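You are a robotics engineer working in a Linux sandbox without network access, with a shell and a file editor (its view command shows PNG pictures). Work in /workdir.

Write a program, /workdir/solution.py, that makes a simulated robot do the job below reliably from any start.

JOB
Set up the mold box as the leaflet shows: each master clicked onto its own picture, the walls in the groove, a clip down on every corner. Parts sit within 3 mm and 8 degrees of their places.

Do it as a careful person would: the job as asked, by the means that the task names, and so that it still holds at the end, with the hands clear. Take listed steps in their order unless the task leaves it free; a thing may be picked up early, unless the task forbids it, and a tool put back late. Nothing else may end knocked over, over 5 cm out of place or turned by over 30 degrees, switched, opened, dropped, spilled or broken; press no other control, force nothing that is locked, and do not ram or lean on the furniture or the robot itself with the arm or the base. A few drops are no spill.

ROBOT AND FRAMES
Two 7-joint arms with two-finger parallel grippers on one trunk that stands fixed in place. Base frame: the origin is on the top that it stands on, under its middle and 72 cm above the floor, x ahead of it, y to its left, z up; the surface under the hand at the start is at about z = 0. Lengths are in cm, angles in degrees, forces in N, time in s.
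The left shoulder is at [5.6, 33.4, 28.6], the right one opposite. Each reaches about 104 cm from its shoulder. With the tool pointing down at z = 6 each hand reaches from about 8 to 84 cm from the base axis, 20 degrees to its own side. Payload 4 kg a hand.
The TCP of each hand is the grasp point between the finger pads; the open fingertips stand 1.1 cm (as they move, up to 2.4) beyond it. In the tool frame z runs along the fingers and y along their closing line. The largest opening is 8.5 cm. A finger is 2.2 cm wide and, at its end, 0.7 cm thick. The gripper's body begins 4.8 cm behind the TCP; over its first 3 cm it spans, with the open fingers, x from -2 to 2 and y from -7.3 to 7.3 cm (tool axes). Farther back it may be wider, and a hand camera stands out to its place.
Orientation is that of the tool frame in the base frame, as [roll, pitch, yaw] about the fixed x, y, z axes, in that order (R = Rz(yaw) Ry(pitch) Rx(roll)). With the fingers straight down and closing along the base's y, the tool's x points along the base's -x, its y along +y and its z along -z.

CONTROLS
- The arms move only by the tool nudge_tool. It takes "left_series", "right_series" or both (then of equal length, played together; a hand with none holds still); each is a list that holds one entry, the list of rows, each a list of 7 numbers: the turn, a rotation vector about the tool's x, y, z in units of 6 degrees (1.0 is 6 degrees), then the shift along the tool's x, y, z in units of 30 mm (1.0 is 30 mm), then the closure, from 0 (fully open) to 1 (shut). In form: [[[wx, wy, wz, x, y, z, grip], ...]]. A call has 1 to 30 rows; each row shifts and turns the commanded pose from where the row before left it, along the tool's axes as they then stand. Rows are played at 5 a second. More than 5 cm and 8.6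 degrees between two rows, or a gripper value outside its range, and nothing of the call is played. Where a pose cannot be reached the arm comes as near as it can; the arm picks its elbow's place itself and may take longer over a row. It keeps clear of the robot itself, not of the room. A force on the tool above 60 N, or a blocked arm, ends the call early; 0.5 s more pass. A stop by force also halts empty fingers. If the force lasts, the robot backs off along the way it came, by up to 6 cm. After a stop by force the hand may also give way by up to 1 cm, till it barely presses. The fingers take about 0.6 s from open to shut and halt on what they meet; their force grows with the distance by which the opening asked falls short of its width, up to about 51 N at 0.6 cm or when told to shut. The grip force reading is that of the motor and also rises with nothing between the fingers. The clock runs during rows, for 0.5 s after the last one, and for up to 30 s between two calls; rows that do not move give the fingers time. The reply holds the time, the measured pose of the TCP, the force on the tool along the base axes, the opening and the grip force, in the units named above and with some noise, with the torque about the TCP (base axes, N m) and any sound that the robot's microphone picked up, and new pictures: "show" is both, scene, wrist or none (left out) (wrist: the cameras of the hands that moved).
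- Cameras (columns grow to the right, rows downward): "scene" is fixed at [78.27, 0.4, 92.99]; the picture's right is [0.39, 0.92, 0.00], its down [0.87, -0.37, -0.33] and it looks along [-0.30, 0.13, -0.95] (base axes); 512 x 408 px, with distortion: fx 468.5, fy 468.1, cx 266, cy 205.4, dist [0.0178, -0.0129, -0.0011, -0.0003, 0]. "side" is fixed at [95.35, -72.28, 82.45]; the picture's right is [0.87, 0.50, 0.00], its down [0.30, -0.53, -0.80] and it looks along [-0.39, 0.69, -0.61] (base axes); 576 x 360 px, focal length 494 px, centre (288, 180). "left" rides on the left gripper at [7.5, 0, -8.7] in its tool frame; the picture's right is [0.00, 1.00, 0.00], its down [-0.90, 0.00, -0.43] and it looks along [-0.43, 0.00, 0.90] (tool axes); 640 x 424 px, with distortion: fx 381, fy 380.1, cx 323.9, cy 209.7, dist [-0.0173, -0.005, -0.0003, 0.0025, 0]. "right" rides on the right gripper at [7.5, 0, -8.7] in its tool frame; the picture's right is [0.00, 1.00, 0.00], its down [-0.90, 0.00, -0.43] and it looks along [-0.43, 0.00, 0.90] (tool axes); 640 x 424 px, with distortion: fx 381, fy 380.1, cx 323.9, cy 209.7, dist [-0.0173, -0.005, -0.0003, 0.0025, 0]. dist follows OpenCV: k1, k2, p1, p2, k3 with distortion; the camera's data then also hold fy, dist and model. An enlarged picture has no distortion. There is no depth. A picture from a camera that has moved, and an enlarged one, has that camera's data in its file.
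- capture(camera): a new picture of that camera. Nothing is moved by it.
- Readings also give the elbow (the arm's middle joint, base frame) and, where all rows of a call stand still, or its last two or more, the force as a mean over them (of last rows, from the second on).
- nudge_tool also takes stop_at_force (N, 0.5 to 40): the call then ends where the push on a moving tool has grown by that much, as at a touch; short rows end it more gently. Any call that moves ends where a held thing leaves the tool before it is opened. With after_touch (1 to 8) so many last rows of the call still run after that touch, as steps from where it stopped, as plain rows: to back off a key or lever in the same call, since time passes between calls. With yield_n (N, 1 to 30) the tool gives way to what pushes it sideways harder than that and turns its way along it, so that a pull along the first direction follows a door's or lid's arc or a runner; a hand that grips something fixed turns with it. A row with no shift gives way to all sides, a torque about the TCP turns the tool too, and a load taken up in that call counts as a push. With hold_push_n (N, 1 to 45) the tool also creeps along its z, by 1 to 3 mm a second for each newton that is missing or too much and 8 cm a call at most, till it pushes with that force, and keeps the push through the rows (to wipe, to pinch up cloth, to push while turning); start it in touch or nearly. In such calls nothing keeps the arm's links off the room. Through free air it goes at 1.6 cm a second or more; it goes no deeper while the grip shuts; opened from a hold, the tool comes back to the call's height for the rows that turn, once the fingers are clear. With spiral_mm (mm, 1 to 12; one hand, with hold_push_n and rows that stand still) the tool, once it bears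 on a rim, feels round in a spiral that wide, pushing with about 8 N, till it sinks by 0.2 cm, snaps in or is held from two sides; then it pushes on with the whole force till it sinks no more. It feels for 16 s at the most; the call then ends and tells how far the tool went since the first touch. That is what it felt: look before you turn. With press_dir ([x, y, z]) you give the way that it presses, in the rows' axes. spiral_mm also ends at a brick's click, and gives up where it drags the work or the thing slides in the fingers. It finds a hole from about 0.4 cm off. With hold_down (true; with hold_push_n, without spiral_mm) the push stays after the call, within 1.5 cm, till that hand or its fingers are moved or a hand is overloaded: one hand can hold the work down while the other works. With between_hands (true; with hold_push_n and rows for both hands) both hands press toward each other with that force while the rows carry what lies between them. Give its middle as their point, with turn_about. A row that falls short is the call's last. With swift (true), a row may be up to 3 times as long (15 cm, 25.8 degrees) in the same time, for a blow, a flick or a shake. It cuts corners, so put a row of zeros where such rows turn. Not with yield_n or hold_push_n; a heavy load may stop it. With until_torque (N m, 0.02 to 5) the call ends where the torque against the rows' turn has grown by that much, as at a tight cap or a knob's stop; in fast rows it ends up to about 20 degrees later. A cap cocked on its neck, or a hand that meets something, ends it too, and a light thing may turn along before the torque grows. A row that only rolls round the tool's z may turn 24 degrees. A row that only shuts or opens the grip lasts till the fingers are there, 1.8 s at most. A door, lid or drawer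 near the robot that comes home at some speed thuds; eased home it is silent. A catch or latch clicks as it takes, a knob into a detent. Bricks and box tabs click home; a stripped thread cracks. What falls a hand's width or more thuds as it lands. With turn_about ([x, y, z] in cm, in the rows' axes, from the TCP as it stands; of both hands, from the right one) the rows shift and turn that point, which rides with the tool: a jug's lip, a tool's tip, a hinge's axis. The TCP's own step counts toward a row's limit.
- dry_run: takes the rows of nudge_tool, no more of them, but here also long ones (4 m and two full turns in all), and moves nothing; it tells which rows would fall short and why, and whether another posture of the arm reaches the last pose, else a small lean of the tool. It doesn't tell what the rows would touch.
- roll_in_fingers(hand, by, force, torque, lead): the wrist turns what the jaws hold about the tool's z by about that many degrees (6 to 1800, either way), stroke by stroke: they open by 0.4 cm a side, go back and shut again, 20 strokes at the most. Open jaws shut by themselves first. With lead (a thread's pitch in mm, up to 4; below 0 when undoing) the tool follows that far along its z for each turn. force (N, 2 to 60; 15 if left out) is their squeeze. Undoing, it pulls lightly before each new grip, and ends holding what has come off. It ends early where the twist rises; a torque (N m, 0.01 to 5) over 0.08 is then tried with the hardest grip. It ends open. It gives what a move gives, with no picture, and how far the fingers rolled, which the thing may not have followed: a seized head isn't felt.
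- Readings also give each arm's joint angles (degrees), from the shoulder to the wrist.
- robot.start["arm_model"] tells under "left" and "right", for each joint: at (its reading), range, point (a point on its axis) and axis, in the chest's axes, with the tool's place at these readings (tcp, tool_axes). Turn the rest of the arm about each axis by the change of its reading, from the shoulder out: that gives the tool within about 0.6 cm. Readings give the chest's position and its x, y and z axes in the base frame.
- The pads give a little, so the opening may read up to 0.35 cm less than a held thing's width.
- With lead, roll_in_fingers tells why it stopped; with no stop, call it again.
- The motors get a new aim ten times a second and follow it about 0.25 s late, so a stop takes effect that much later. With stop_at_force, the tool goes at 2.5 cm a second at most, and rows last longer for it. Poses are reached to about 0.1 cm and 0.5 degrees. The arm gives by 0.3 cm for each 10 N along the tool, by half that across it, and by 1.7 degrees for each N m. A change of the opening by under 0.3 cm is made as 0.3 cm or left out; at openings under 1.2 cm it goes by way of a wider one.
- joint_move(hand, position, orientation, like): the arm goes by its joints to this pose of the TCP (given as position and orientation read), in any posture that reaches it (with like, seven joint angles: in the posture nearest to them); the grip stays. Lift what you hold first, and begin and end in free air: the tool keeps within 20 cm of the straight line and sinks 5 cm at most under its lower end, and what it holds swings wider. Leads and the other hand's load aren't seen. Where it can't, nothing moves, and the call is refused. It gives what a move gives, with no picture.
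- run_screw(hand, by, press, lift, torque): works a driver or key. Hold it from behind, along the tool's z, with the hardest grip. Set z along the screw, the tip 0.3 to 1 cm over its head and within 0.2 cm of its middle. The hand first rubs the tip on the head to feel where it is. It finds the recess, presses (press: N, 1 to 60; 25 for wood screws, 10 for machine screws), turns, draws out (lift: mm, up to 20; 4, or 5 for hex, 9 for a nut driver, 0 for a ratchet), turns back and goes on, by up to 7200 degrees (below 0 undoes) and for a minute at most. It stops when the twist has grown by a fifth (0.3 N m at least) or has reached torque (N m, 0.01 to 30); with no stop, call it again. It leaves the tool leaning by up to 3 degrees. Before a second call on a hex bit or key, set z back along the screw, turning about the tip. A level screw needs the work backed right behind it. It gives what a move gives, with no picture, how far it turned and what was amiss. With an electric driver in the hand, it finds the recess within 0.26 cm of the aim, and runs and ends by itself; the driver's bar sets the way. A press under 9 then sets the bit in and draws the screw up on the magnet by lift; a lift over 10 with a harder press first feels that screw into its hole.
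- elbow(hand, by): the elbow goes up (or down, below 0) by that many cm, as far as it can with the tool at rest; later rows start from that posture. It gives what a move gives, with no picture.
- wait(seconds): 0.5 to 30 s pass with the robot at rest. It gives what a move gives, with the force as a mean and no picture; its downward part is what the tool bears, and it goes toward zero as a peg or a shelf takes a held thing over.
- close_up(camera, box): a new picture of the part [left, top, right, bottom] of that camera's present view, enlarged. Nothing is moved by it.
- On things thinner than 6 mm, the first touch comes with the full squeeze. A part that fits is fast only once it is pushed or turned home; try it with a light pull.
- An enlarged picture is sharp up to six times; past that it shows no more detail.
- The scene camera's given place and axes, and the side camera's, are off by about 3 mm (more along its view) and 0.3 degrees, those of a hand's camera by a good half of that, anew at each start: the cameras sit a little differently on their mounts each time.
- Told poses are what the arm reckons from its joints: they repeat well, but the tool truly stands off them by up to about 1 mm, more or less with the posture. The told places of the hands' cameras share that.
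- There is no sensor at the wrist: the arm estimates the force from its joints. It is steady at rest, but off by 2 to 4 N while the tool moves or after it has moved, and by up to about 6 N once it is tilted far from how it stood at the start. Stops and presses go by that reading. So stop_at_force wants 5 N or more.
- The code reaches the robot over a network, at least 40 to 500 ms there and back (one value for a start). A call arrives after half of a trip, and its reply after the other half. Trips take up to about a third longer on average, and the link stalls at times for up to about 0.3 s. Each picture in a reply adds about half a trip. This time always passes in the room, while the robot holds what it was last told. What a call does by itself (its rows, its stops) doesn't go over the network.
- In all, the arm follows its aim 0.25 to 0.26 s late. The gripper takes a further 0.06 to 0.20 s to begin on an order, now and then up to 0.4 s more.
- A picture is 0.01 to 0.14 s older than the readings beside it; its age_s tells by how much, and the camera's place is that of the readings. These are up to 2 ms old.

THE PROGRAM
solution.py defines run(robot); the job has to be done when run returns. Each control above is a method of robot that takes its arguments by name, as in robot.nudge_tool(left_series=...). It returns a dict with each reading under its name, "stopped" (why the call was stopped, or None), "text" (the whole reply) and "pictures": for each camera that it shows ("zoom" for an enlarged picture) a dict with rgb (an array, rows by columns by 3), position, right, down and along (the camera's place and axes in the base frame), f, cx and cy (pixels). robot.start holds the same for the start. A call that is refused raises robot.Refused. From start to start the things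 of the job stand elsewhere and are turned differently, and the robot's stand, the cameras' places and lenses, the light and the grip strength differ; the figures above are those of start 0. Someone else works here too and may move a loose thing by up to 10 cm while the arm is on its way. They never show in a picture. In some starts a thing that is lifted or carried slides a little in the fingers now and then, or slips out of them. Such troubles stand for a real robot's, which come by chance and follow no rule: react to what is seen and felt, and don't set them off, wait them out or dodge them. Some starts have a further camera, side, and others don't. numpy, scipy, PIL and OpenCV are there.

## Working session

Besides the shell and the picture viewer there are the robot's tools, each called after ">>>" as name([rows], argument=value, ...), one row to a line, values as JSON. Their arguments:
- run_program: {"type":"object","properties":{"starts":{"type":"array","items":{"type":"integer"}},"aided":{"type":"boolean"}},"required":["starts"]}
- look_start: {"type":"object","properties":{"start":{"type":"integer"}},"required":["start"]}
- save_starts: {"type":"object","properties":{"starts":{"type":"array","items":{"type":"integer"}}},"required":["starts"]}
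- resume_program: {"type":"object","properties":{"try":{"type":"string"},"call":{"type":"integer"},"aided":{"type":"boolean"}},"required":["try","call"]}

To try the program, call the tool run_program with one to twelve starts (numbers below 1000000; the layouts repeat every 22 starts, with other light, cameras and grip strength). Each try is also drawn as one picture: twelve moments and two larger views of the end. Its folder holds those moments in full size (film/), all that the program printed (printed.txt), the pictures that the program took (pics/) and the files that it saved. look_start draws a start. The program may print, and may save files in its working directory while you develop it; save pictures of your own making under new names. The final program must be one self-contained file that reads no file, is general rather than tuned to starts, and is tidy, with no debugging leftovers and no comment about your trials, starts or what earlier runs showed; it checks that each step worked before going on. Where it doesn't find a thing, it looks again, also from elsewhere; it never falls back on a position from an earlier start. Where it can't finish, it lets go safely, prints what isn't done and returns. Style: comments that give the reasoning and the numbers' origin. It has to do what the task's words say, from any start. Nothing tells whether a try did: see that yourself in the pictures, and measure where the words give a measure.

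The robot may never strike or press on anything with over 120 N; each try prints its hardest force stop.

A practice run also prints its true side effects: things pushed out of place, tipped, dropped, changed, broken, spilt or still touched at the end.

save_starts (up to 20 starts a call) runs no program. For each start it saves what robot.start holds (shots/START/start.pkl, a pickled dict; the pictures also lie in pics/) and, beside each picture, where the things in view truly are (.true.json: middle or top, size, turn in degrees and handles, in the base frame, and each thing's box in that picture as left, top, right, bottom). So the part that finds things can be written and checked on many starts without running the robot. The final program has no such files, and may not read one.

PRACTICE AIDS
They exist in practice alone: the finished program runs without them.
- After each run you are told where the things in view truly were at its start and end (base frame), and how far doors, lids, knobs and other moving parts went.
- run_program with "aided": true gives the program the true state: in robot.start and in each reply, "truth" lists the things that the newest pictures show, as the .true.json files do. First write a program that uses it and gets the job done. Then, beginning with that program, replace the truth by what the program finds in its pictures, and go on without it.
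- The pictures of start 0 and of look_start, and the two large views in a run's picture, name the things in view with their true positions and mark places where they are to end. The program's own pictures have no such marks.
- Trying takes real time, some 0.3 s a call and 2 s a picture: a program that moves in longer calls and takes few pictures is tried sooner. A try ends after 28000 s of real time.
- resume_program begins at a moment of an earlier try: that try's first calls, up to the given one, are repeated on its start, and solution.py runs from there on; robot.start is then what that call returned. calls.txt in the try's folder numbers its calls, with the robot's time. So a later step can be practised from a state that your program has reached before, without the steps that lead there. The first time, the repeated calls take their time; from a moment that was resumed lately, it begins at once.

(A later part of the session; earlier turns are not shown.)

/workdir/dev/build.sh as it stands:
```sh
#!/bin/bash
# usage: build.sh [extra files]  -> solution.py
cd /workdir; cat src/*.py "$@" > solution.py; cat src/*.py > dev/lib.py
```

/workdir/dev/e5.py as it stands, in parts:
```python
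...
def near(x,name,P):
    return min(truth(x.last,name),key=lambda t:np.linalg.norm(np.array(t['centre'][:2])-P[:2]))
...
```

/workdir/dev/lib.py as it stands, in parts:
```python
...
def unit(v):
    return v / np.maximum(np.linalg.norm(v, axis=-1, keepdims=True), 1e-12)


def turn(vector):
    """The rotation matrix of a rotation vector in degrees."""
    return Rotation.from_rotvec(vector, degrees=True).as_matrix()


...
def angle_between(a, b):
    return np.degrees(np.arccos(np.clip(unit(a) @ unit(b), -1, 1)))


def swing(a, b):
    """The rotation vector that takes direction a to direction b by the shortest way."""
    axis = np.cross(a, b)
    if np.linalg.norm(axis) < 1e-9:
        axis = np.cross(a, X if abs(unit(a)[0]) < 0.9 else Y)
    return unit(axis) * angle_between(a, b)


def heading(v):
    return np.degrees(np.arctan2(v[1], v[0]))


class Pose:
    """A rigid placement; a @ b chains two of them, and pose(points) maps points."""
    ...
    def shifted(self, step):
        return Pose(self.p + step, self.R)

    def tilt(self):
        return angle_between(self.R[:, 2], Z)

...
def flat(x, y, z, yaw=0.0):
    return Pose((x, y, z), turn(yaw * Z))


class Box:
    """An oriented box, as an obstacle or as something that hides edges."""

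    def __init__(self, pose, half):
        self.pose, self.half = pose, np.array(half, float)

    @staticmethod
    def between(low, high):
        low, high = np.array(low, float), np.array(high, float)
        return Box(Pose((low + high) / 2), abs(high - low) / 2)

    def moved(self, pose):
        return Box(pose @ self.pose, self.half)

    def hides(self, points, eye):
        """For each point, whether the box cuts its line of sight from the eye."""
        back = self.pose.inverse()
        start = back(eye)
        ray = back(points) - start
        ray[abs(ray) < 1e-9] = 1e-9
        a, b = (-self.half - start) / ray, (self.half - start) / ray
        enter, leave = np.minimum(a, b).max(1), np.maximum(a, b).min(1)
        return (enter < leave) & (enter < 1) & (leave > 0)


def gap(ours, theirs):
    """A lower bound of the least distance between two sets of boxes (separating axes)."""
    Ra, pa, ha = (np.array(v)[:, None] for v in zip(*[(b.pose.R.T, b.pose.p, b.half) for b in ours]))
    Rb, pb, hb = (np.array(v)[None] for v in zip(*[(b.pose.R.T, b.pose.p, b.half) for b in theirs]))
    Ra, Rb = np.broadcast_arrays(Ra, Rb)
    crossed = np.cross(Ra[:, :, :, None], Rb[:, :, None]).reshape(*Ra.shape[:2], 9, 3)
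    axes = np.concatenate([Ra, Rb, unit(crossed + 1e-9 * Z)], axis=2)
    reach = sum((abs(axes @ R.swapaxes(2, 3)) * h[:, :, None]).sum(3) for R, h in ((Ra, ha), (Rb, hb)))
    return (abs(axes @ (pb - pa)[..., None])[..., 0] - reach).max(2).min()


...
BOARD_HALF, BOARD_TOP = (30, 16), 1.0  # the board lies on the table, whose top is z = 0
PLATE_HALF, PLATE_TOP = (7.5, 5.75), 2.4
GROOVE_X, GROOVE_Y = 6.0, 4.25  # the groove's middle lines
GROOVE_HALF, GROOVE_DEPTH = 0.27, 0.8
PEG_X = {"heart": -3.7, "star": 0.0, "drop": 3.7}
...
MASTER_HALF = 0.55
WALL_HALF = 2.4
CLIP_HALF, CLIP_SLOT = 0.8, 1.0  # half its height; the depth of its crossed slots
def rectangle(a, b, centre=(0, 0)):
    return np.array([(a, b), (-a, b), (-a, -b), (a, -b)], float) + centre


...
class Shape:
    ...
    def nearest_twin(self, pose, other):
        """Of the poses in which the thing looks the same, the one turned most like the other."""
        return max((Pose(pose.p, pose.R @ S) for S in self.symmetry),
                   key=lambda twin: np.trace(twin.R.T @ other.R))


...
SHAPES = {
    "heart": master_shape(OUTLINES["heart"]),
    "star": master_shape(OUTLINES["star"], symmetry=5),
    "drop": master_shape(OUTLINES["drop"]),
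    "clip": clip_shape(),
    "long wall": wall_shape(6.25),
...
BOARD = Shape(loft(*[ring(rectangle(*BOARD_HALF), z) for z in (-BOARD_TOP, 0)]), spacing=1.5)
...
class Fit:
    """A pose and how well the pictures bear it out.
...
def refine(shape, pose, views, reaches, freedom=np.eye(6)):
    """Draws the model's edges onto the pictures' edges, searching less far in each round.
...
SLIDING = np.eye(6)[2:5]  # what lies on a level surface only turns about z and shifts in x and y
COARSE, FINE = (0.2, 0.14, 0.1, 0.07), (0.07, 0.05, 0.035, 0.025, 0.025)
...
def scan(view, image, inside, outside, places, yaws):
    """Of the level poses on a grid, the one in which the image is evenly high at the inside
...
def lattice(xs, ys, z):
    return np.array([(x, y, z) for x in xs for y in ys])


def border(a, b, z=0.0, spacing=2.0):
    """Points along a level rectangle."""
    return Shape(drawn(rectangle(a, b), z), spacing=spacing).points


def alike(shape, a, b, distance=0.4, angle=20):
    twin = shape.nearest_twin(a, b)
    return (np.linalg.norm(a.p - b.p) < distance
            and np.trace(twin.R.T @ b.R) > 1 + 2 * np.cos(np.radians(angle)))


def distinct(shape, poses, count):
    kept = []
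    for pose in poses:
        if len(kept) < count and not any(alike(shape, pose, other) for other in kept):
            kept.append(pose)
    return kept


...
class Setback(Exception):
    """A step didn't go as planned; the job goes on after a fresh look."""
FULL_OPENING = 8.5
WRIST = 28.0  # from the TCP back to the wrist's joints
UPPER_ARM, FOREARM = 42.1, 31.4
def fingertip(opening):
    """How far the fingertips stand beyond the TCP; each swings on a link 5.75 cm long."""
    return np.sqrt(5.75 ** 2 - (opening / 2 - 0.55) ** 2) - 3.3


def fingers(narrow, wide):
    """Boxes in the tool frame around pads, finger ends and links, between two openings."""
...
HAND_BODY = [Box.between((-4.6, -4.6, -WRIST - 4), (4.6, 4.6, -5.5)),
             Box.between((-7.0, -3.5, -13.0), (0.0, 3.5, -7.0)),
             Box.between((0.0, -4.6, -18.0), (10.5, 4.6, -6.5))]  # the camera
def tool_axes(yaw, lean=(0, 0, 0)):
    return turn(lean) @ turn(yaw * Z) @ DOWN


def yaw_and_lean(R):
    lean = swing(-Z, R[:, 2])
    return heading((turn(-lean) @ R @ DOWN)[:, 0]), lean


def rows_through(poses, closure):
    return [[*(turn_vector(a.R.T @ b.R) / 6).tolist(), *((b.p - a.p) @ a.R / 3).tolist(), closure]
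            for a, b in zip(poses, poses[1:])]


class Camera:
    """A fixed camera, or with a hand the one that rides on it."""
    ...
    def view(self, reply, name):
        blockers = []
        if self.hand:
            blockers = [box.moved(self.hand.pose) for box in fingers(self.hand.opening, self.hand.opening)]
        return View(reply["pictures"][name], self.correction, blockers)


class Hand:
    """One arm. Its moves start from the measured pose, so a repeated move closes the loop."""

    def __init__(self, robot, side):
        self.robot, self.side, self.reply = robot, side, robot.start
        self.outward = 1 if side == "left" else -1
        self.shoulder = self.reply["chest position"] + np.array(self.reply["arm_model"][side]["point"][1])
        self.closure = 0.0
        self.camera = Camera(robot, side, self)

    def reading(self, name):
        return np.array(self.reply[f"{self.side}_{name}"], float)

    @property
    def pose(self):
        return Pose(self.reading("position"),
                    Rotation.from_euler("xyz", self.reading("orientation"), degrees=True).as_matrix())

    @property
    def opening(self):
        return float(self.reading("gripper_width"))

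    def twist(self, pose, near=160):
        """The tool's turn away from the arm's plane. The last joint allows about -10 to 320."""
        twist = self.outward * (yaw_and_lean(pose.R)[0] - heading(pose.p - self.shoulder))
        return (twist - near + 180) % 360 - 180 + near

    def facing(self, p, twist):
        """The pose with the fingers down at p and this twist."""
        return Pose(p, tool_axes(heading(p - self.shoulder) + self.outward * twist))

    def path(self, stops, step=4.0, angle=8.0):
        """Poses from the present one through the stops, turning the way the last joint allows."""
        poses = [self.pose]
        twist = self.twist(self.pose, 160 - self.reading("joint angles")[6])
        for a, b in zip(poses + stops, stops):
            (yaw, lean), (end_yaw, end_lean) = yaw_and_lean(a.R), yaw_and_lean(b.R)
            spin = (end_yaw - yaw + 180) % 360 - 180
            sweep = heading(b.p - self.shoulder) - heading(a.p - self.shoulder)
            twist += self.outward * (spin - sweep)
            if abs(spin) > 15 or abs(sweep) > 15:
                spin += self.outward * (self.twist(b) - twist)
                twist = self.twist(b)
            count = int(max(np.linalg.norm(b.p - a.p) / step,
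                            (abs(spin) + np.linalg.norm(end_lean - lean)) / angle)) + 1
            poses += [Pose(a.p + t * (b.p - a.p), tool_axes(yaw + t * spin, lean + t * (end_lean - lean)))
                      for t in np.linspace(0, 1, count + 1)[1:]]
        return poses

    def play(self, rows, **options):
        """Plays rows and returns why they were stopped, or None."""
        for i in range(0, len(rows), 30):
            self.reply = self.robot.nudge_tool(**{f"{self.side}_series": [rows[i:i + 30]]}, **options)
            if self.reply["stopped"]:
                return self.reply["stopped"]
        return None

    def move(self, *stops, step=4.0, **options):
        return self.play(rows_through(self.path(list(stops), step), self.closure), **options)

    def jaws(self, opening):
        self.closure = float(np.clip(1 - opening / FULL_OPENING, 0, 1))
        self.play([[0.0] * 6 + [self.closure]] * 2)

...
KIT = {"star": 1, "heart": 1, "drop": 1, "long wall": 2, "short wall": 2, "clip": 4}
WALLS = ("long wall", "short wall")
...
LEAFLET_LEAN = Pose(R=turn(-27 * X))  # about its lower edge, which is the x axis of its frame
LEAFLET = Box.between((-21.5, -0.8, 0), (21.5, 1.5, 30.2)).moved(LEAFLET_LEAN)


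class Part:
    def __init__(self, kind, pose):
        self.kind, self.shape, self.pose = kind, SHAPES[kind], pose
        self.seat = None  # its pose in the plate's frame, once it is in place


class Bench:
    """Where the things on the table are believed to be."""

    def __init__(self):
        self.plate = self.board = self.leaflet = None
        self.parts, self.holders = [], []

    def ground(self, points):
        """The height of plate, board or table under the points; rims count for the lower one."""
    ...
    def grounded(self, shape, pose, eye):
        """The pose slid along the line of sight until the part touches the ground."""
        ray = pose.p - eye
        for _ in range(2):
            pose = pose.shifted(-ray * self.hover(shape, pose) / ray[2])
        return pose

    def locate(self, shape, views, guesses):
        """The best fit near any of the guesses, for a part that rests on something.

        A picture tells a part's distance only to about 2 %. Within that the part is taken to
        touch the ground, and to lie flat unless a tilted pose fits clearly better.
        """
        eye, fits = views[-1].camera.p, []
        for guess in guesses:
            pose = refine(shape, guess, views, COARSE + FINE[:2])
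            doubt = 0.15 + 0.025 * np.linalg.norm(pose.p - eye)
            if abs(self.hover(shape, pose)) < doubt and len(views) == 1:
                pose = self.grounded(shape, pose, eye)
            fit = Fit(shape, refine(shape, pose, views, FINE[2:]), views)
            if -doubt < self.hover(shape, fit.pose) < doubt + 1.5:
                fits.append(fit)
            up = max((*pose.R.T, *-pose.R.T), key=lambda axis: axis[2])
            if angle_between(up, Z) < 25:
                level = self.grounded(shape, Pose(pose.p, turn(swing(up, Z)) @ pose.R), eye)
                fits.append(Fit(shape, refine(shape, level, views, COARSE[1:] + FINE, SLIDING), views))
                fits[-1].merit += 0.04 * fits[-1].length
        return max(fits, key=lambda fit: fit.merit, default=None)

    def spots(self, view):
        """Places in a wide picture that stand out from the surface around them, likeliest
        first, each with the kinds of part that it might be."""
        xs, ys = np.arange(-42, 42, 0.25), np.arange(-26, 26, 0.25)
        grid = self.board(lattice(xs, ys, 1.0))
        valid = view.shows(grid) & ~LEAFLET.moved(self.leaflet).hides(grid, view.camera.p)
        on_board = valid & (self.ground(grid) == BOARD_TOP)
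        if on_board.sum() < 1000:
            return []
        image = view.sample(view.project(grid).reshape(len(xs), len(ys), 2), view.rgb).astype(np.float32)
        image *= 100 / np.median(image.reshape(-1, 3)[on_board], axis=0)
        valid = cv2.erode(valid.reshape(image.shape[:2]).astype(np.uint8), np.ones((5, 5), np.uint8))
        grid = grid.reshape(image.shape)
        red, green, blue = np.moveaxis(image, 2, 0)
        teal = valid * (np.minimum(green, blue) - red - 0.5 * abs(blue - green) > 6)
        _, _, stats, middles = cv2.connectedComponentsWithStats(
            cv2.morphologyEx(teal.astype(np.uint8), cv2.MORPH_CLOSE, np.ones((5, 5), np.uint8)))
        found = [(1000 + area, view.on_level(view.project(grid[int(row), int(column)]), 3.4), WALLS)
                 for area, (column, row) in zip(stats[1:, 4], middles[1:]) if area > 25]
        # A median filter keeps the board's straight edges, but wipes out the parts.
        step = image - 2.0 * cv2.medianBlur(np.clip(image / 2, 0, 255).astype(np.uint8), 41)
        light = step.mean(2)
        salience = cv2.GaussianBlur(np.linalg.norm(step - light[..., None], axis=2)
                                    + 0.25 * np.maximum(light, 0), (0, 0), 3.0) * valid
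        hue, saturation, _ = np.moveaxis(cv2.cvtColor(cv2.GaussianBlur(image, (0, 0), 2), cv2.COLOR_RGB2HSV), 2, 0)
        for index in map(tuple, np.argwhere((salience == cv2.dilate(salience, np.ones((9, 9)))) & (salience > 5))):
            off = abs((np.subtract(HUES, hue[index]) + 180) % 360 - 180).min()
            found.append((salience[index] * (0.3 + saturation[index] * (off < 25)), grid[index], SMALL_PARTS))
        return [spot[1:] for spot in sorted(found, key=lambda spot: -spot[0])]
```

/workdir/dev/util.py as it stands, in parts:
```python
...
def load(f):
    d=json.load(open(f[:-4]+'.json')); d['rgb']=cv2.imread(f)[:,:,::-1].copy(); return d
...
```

View /workdir/view/a.png

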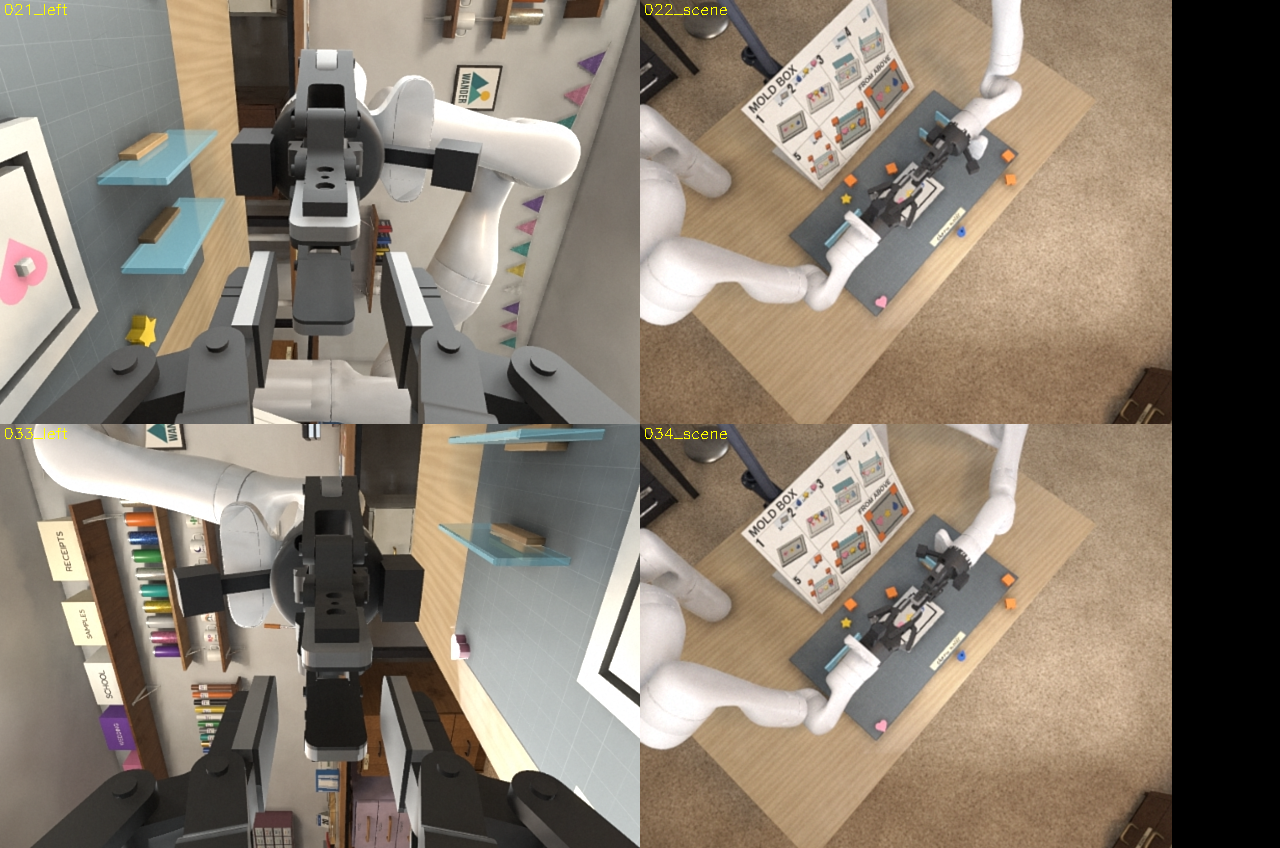

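```bash
cd /workdir && python - <<'E'
import pickle
s=pickle.load(open('shots/0/start.pkl','rb')); print(s['arm_model']['left']['range'])
s=open('src/40_robot.py').read()
a=s.index('class Hand:')
s=s[:a]+'''class Hand:
    """One arm. Its moves start from the measured pose, so a repeated move closes the loop."""

    def __init__(self, robot, side):
        self.robot, self.side, self.reply = robot, side, robot.start
        self.outward = 1 if side == "left" else -1
        self.shoulder = self.reply["chest position"] + np.array(self.reply["arm_model"][side]["point"][1])
        self.closure = 0.0
        self.parked = False
        self.load = None
        self.camera = Camera(robot, side, self)

    def reading(self, name):
        return np.array(self.reply[f"{self.side}_{name}"], float)

    @property
    def pose(self):
        return Pose(self.reading("position"),
                    Rotation.from_euler("xyz", self.reading("orientation"), degrees=True).as_matrix())

    @property
    def opening(self):
        return float(self.reading("gripper_width"))

    def boxes(self, pose):
        """The room that the hand and its load take up in this pose."""
        boxes = fingers(self.opening, self.opening) + HAND_BODY
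        if self.load:
            boxes.append(self.load.part.shape.box.moved(self.load.held))
        return moved(boxes, pose)

    def limbs(self, pose):
        """Upper arm and forearm as vectors, with the elbow straight up."""
        reach = pose.p - WRIST * pose.R[:, 2] - self.shoulder
        span = np.linalg.norm(reach)
        rise = np.arccos(min((UPPER_ARM ** 2 + span ** 2 - FOREARM ** 2) / (2 * UPPER_ARM * span), 0.999))
        upper = UPPER_ARM * turn(np.degrees(rise) * unit(np.cross(reach, Z))) @ unit(reach)
        return upper, reach - upper

    def upper_arm(self, pose):
        upper = self.limbs(pose)[0]
        return Box(Pose(self.shoulder + 0.6 * upper, turn(swing(X, upper))), (0.4 * UPPER_ARM, 4, 4))

    def twist(self, pose, near=160):
        """The tool's turn about its own axis. The last joint reads about 160 less this."""
        twist = self.outward * heading(-self.limbs(pose)[1] @ pose.R)
        return (twist - near + 180) % 360 - 180 + near

    def strain(self, pose):
        """0 for a comfortable pose, 1 and more near a joint's limit, infinite beyond it."""
        upper, forearm = self.limbs(pose)
        # Each row: a measure, where it begins to be uncomfortable, and its limit.
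        shares = [(value - easy) / (limit - easy) for value, easy, limit in (
            (np.linalg.norm(upper + forearm), 55, 72.5),
            (np.linalg.norm(upper + forearm), 38, 26),
            (abs(self.twist(pose) - 160), 110, 150),
            (angle_between(forearm, pose.R[:, 2]), 95, 114),
            (angle_between(forearm, pose.R[:, 2]), 30, 12))]
        return np.inf if max(shares) > 1 else 2 * (np.maximum(shares, 0) ** 2).sum()

    def facing(self, p, twist):
        """The pose with the fingers down at p and this twist."""
        return Pose(p, tool_axes(heading(p - self.shoulder) + self.outward * twist))

    def path(self, stops, step=4.0, angle=8.0):
        """Poses from the present one through the stops, turning the way the last joint allows."""
        poses = [self.pose]
        twist = self.twist(self.pose, 160 - self.reading("joint angles")[6])
        for a, b in zip(poses + stops, stops):
            (yaw, lean), (end_yaw, end_lean) = yaw_and_lean(a.R), yaw_and_lean(b.R)

            def between(t, spin):
                return Pose(a.p + t * (b.p - a.p), tool_axes(yaw + t * spin, lean + t * (end_lean - lean)))

            spin, start = (end_yaw - yaw + 180) % 360 - 180, twist
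            for t in (0.25, 0.5, 0.75, 1):
                twist = self.twist(between(t, spin), twist)
            if abs(twist - start) > 15:
                spin += self.outward * (self.twist(b) - twist)
                twist = self.twist(b)
            count = int(max(np.linalg.norm(b.p - a.p) / step,
                            (abs(spin) + np.linalg.norm(end_lean - lean)) / angle)) + 1
            poses += [between(t, spin) for t in np.linspace(0, 1, count + 1)[1:]]
        return poses

    def can_pass(self, *stops):
        """Asks the robot whether the arm could go through these poses."""
        for coarseness in (1, 2, 4):
            rows = rows_through(self.path(list(stops), 15 * coarseness, 40 * coarseness), self.closure)
            if len(rows) <= 30:
                break
        try:
            return "fall short" not in self.robot.dry_run(**{f"{self.side}_series": [rows]})["text"]
        except self.robot.Refused:
            return True  # too long to be tried; each move checks its own arrival

    def play(self, rows, **options):
        """Plays rows and returns why they were stopped, or None."""
        self.parked = False
        for i in range(0, len(rows), 30):
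            self.reply = self.robot.nudge_tool(**{f"{self.side}_series": [rows[i:i + 30]]}, **options)
            if self.load and abs(self.opening - self.load.width) > 0.2:
                raise Setback(f"the {self.load.part.kind} slipped in the fingers")
            if self.reply["stopped"]:
                return self.reply["stopped"]
        return None

    def stay(self, count, **options):
        return self.play([[0.0] * 6 + [self.closure]] * count, **options)

    def move(self, *stops, step=4.0):
        """A move through free air."""
        stopped = self.play(rows_through(self.path(list(stops), step), self.closure))
        if stopped:
            raise Setback(f"the {self.side} arm was stopped: {stopped}")

    def settle(self, goal, within=0.03):
        """Repeats a move until the joints' friction no longer holds the tool off the goal."""
        for _ in range(5):
            if np.linalg.norm(goal.p - self.pose.p) < within and turned(goal, self.pose) < 15 * within:
                return
            self.move(goal)
        if np.linalg.norm(goal.p - self.pose.p) > within + 0.5 or turned(goal, self.pose) > 15 * within + 4:
            raise Setback(f"the {self.side} arm doesn't reach its goal")

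    def feel(self, goal, force=7, step=0.3):
        """Goes slowly towards the goal, and tells whether it met something on the way."""
        return self.play(rows_through(self.path([goal], step), self.closure), stop_at_force=force) is not None

    def jaws(self, opening):
        self.closure = float(np.clip(1 - opening / FULL_OPENING, 0, 1))
        self.stay(3)
'''
s=s.replace('[box.moved(self.hand.pose) for box in fingers(self.hand.opening, self.hand.opening)]','moved(fingers(self.hand.opening, self.hand.opening), self.hand.pose)')
open('src/40_robot.py','w').write(s)

s=open('src/10_pose.py').read()
s=s.replace('''class Box:
''','''def turned(a, b):
    """The angle between two poses."""
    return np.degrees(np.arccos(np.clip((np.trace(a.R.T @ b.R) - 1) / 2, -1, 1)))


class Box:
''')
s=s.replace('''def gap(ours''','''def moved(boxes, pose):
    return [box.moved(pose) for box in boxes]


def gap(ours''')
s=s.replace('''    def tilt(self):''','''    def raised(self, height):
        """The pose, lifted to this height if it is lower."""
        return self.shifted(max(height - self.p[2], 0) * Z)

    def tilt(self):''')
open('src/10_pose.py','w').write(s)

s=open('src/30_vision.py').read()
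old=s[s.index('def alike('):s.index('def distinct(')]
s=s.replace(old,'''def alike(shape, a, b, distance=0.4, angle=20):
    return np.linalg.norm(a.p - b.p) < distance and turned(shape.nearest_twin(a, b), b) < angle


''')
open('src/30_vision.py','w').write(s)

s=open('src/50_bench.py').read()
old=s[s.index('    def locate('):s.index('    def spots(')]
new='''    def obstacles(self, but=None):
        """Everything that stands on the table or the board."""
        return [PLATE_BOX.moved(self.plate), LEAFLET.moved(self.leaflet), *self.holders,
                *[part.box for part in self.parts if part is not but]]

    def clearance(self, boxes, but=None):
        """How clear the boxes are; the ground's height is known better, so its gap counts more."""
        return min(3 * gap(boxes, [TABLE, BOARD.box.moved(self.board), PLATE_BOX.moved(self.plate)]),
                   gap(boxes, self.obstacles(but)[1:]))

    def put_plate(self, pose):
        self.plate = pose
        for part in self.parts:
            if part.seat:
                part.pose = pose @ part.seat

    def find_plate(self, view, near=None):
        """Roughly where the white plate is: anywhere in reach, or within 2 cm of near."""
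        if near:
            steps = np.arange(-2, 2.1, 0.2)
            places, yaws = near(lattice(steps, steps, 0)), heading(near.R[:, 0]) + np.arange(-9, 10, 1.5)
        else:
            places, yaws = lattice(np.arange(20, 75, 0.7), np.arange(-40, 40, 0.7), PLATE_TOP), range(0, 180, 6)
        return scan(view, view.smooth.min(2), np.vstack([border(6.9, 5.15), border(4.8, 3.0)]),
                    border(*((6, 4.25) if near else (9.2, 7.4))), places, yaws)

    def find_board(self, view):
        """The board lies round the plate, and is bluer than the wooden table."""
        steps = np.arange(-12, 12.1, 0.6)
        board = scan(view, view.smooth[..., 2] / (view.smooth[..., 0] + 1), border(29.3, 15.3), border(31, 17),
                     lattice(steps, steps, BOARD_TOP) + self.plate.p * (1, 1, 0),
                     heading(self.plate.R[:, 0]) + np.arange(-15, 16, 1.5))
        self.board = refine(BOARD, board, [view], (0.5, 0.4, 0.3, 0.2, 0.2), SLIDING)

    def find_leaflet(self, view):
        """The white leaflet leans back from the board's long edge that is nearer the robot."""
        def margin(half_width, bottom):
            return LEAFLET_LEAN([(x, 0, bottom) for x in np.linspace(-half_width, half_width, 16)]
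                                + [(s * half_width, 0, z) for s in (-1, 1) for z in np.arange(2, 16, 1.5)])

        front = self.board @ flat(0, 0, 0, 0 if self.board.R[:, 1] @ self.board.p < 0 else 180)
        white = cv2.morphologyEx(view.smooth.min(2), cv2.MORPH_CLOSE, np.ones((5, 5)))
        self.leaflet = scan(view, white, margin(20.3, 0.7), margin(22, -1),
                            front(lattice(np.arange(-22, 22, 0.7), np.arange(15, 34, 0.7), -BOARD_TOP)),
                            heading(front.R[:, 0]) + np.arange(-16, 17, 2))

    def locate(self, kind, view, guesses):
        """The best fit near any of the guesses, for a part that rests on something.

        A picture tells a part's distance only to about 2 %. Within that the part is taken to
        touch the ground, and to lie flat unless a tilted pose fits clearly better.
        """
        shape, eye, fits = SHAPES[kind], view.camera.p, []
        for guess in guesses:
            pose = refine(shape, guess, [view], COARSE + FINE)
            up = max((*pose.R.T, *-pose.R.T), key=lambda axis: axis[2])
            hover, doubt = self.hover(shape, pose), 0.15 + 0.025 * np.linalg.norm(pose.p - eye)
            if angle_between(up, Z) < 25:
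                level = self.grounded(shape, Pose(pose.p, turn(swing(up, Z)) @ pose.R), eye)
                if kind in WALLS and level.tilt() > 170:  # its top and bottom look nearly the same
                    level = level @ Pose(R=turn(180 * X))
                fits.append(Fit(shape, refine(shape, level, [view], COARSE[1:] + FINE, SLIDING), [view]))
                fits[-1].merit += 0.05 * fits[-1].length
            if abs(hover) < doubt and angle_between(up, Z) > (20 if kind in WALLS else 9):
                fits.append(Fit(shape, pose, [view]))
                fits[-1].pose = self.grounded(shape, pose, eye)
            elif doubt < hover < 7:
                fits.append(Fit(shape, pose, [view]))
                fits[-1].merit -= 0.1 * fits[-1].length
        return max(fits, key=lambda fit: fit.merit, default=None)

'''
s=s.replace(old,new)
old=s[s.index('class Part:'):s.index('class Bench:')]
s=s.replace(old,'''class Part:
    def __init__(self, kind, pose):
        self.kind, self.shape, self.pose = kind, SHAPES[kind], pose
        self.seat = None  # its pose in the plate's frame, once it is in place
        self.keyed = kind != "star"  # whether it is known how its socket is turned

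    @property
    def box(self):
        return self.shape.box.moved(self.pose)


''')
s=s.replace('''.moved(LEAFLET_LEAN)
''','''.moved(LEAFLET_LEAN)
TABLE = Box.between((0, -100, -10), (120, 100, 0))
PLATE_BOX = Box.between((*PLATE_HALF, 0), (-PLATE_HALF[0], -PLATE_HALF[1], BOARD_TOP - PLATE_TOP))
HOLDER = Box.between((-2.9, -0.8, -WALL_HALF), (2.9, 0.8, 1.4 - WALL_HALF))  # in its wall's frame
''')
open('src/50_bench.py','w').write(s)
E
cat > src/60_grips.py <<'E'


# ---------------------------------------------------------------------------------- grips

# The lines along which a part sits steadily between the pads: an angle, and a point on the
# line. They meet two points against one, a flat against a curve, or two flats or curves.
STEADY_PINCHES = {
    "heart": [(90, (0, 0)), (0, (0, 0.535)), (-41, (-0.69, 0.535)), (41, (0.69, 0.535))],
    "star": [(90 + 72 * i, (0, 0)) for i in range(5)],
    "drop": [(90, (0, 0)), (0, (0, -0.4)), (25, (0, -0.4)), (-25, (0, -0.4))],
    "clip": [(0, (0, 0)), (90, (0, 0))],
}
SPARE = 0.45  # between each open pad and the part, at the least


class Grip:
    """A pose of the tool in a part's frame. Only a neat one serves to put the part in place."""

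    def __init__(self, shape, middle, across, along, reach, shift, cost, neat=False):
        spans = shape.corners @ across
        self.width = np.ptp(spans)
        R = np.c_[np.cross(across, along), across, along]
        middle = middle + across * ((spans.max() + spans.min()) / 2 - middle @ across)
        self.pose = Pose(middle + R @ (shift, 0, reach - fingertip(self.width)), R)
        self.cost, self.neat = cost, neat

    def boxes(self, tool):
        return moved(fingers(self.width, self.width + 2 * SPARE) + HAND_BODY, tool)


def small_grips(kind):
    """Pinches across a master or clip, from all round, with the fingertips by reach beyond its
    middle. The deepest leaves them 3 mm above a master's base, or 9 mm below a clip's top."""
    pinches = [(angle, point, 0) for angle, point in STEADY_PINCHES[kind]]
    if kind != "clip":
        pinches += [(angle, (0, 0), 2) for angle in range(5, 180, 15)]
    deepest = 0.1 if kind == "clip" else 0.25
    for (angle, point, cost), lean, sign, less in itertools.product(
            pinches, range(-165, 181, 15), (-1, 1), (0, 0.15, 0.35)):
        across = sign * turn(angle * Z) @ X
        for shift in (0,) if lean % 180 == 0 else (0, -0.4, 0.4):
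            yield Grip(SHAPES[kind], np.array([*point, 0.0]), across, turn(lean * across) @ -Z, deepest - less,
                       shift, cost + 4 * less + abs(shift), neat=cost == lean == 0 and less < 0.2)


def wall_grips(kind):
    """Pinches of a wall's faces from its top edge, and of its edges for when it lies flat."""
    shape = SHAPES[kind]
    for sign, x in itertools.product((-1, 1), (0, -1, 1, -2, 2)):
        yield Grip(shape, np.array([x, 0, WALL_HALF]), sign * Y, -Z, 2.2, 0, abs(x), neat=abs(x) < 2)
        for along in (-Y, Y):
            yield Grip(shape, np.array([1.1 * x, 0, 0]), sign * Z, along, 0.13, 0, 1)


GRIPS = {kind: list((wall_grips if kind in WALLS else small_grips)(kind)) for kind in KIT}

# Where each part belongs in the plate's frame, in the leaflet's order. The star goes first
# because it may have to be held any way round, for which it needs room on both sides.
WALL_Z = WALL_HALF - GROOVE_DEPTH
SEATS = ([(kind, flat(PEG_X[kind], 0, MASTER_HALF)) for kind in ("star", "heart", "drop")]
         + [("long wall", flat(0, s * GROOVE_Y, WALL_Z)) for s in (-1, 1)]
         + [("short wall", flat(s * GROOVE_X, 0, WALL_Z, 90)) for s in (-1, 1)]
         + [("clip", flat(x, y, WALL_Z + WALL_HALF - CLIP_SLOT + CLIP_HALF)) for x, y in rectangle(GROOVE_X, GROOVE_Y)])
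CLIP_LEFT_TO_PRESS = 0.45  # a wall passes under one finger, so a clip is let go this far above its seat


class Load:
    """A part in a hand."""

    def __init__(self, part, held, width):
        self.part, self.held, self.width = part, held, width
        self.seen = None  # the pose that its picture gave while held was known to be right
E
dev/build.sh; time PYTHONPATH=dev:$PYTHONPATH python -c "
from lib import *
print({k:len(v) for k,v in GRIPS.items()})
print([(round(g.width,2),np.round(g.pose.p,2)) for k in KIT for g in GRIPS[k] if g.neat and g.cost==0][::4])
a=Box(flat(0,0,0,30),(1,1,1));b=Box(flat(4,0,0,0),(1,1,1)); print(gap([a],[b]), 3-1.366)
"; grep -n -i "sound\|click" runs/00[89]_start2/printed.txt | head
```

```text
[[-175.0, 175.0], [-126.0, 126.0], [-175.0, 175.0], [2.0, 145.0], [-175.0, 175.0], [-117.0, 117.0], [-175.0, 175.0]]
{'star': 6936, 'heart': 6528, 'drop': 6528, 'long wall': 30, 'short wall': 30, 'clip': 816}
[(np.float64(2.86), array([0.  , 0.15, 2.13])), (np.float64(2.86), array([-0.09, -0.12,  2.13])), (np.float64(2.86), array([0.14, 0.05, 2.13])), (np.float64(3.01), array([0.  , 0.54, 2.12])), (np.float64(2.67), array([0.3 , 0.19, 2.15])), (np.float64(2.16), array([ 0.  , -0.4 ,  2.18])), (np.float64(2.15), array([ 0.  , -0.4 ,  2.18])), (np.float64(0.5), array([0.  , 0.  , 2.64])), (np.float64(2.6), array([0. , 0. , 2.3]))]
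1.6339745962155616 1.634
real	0m1.519s
user	0m1.537s
sys	0m0.086s
```

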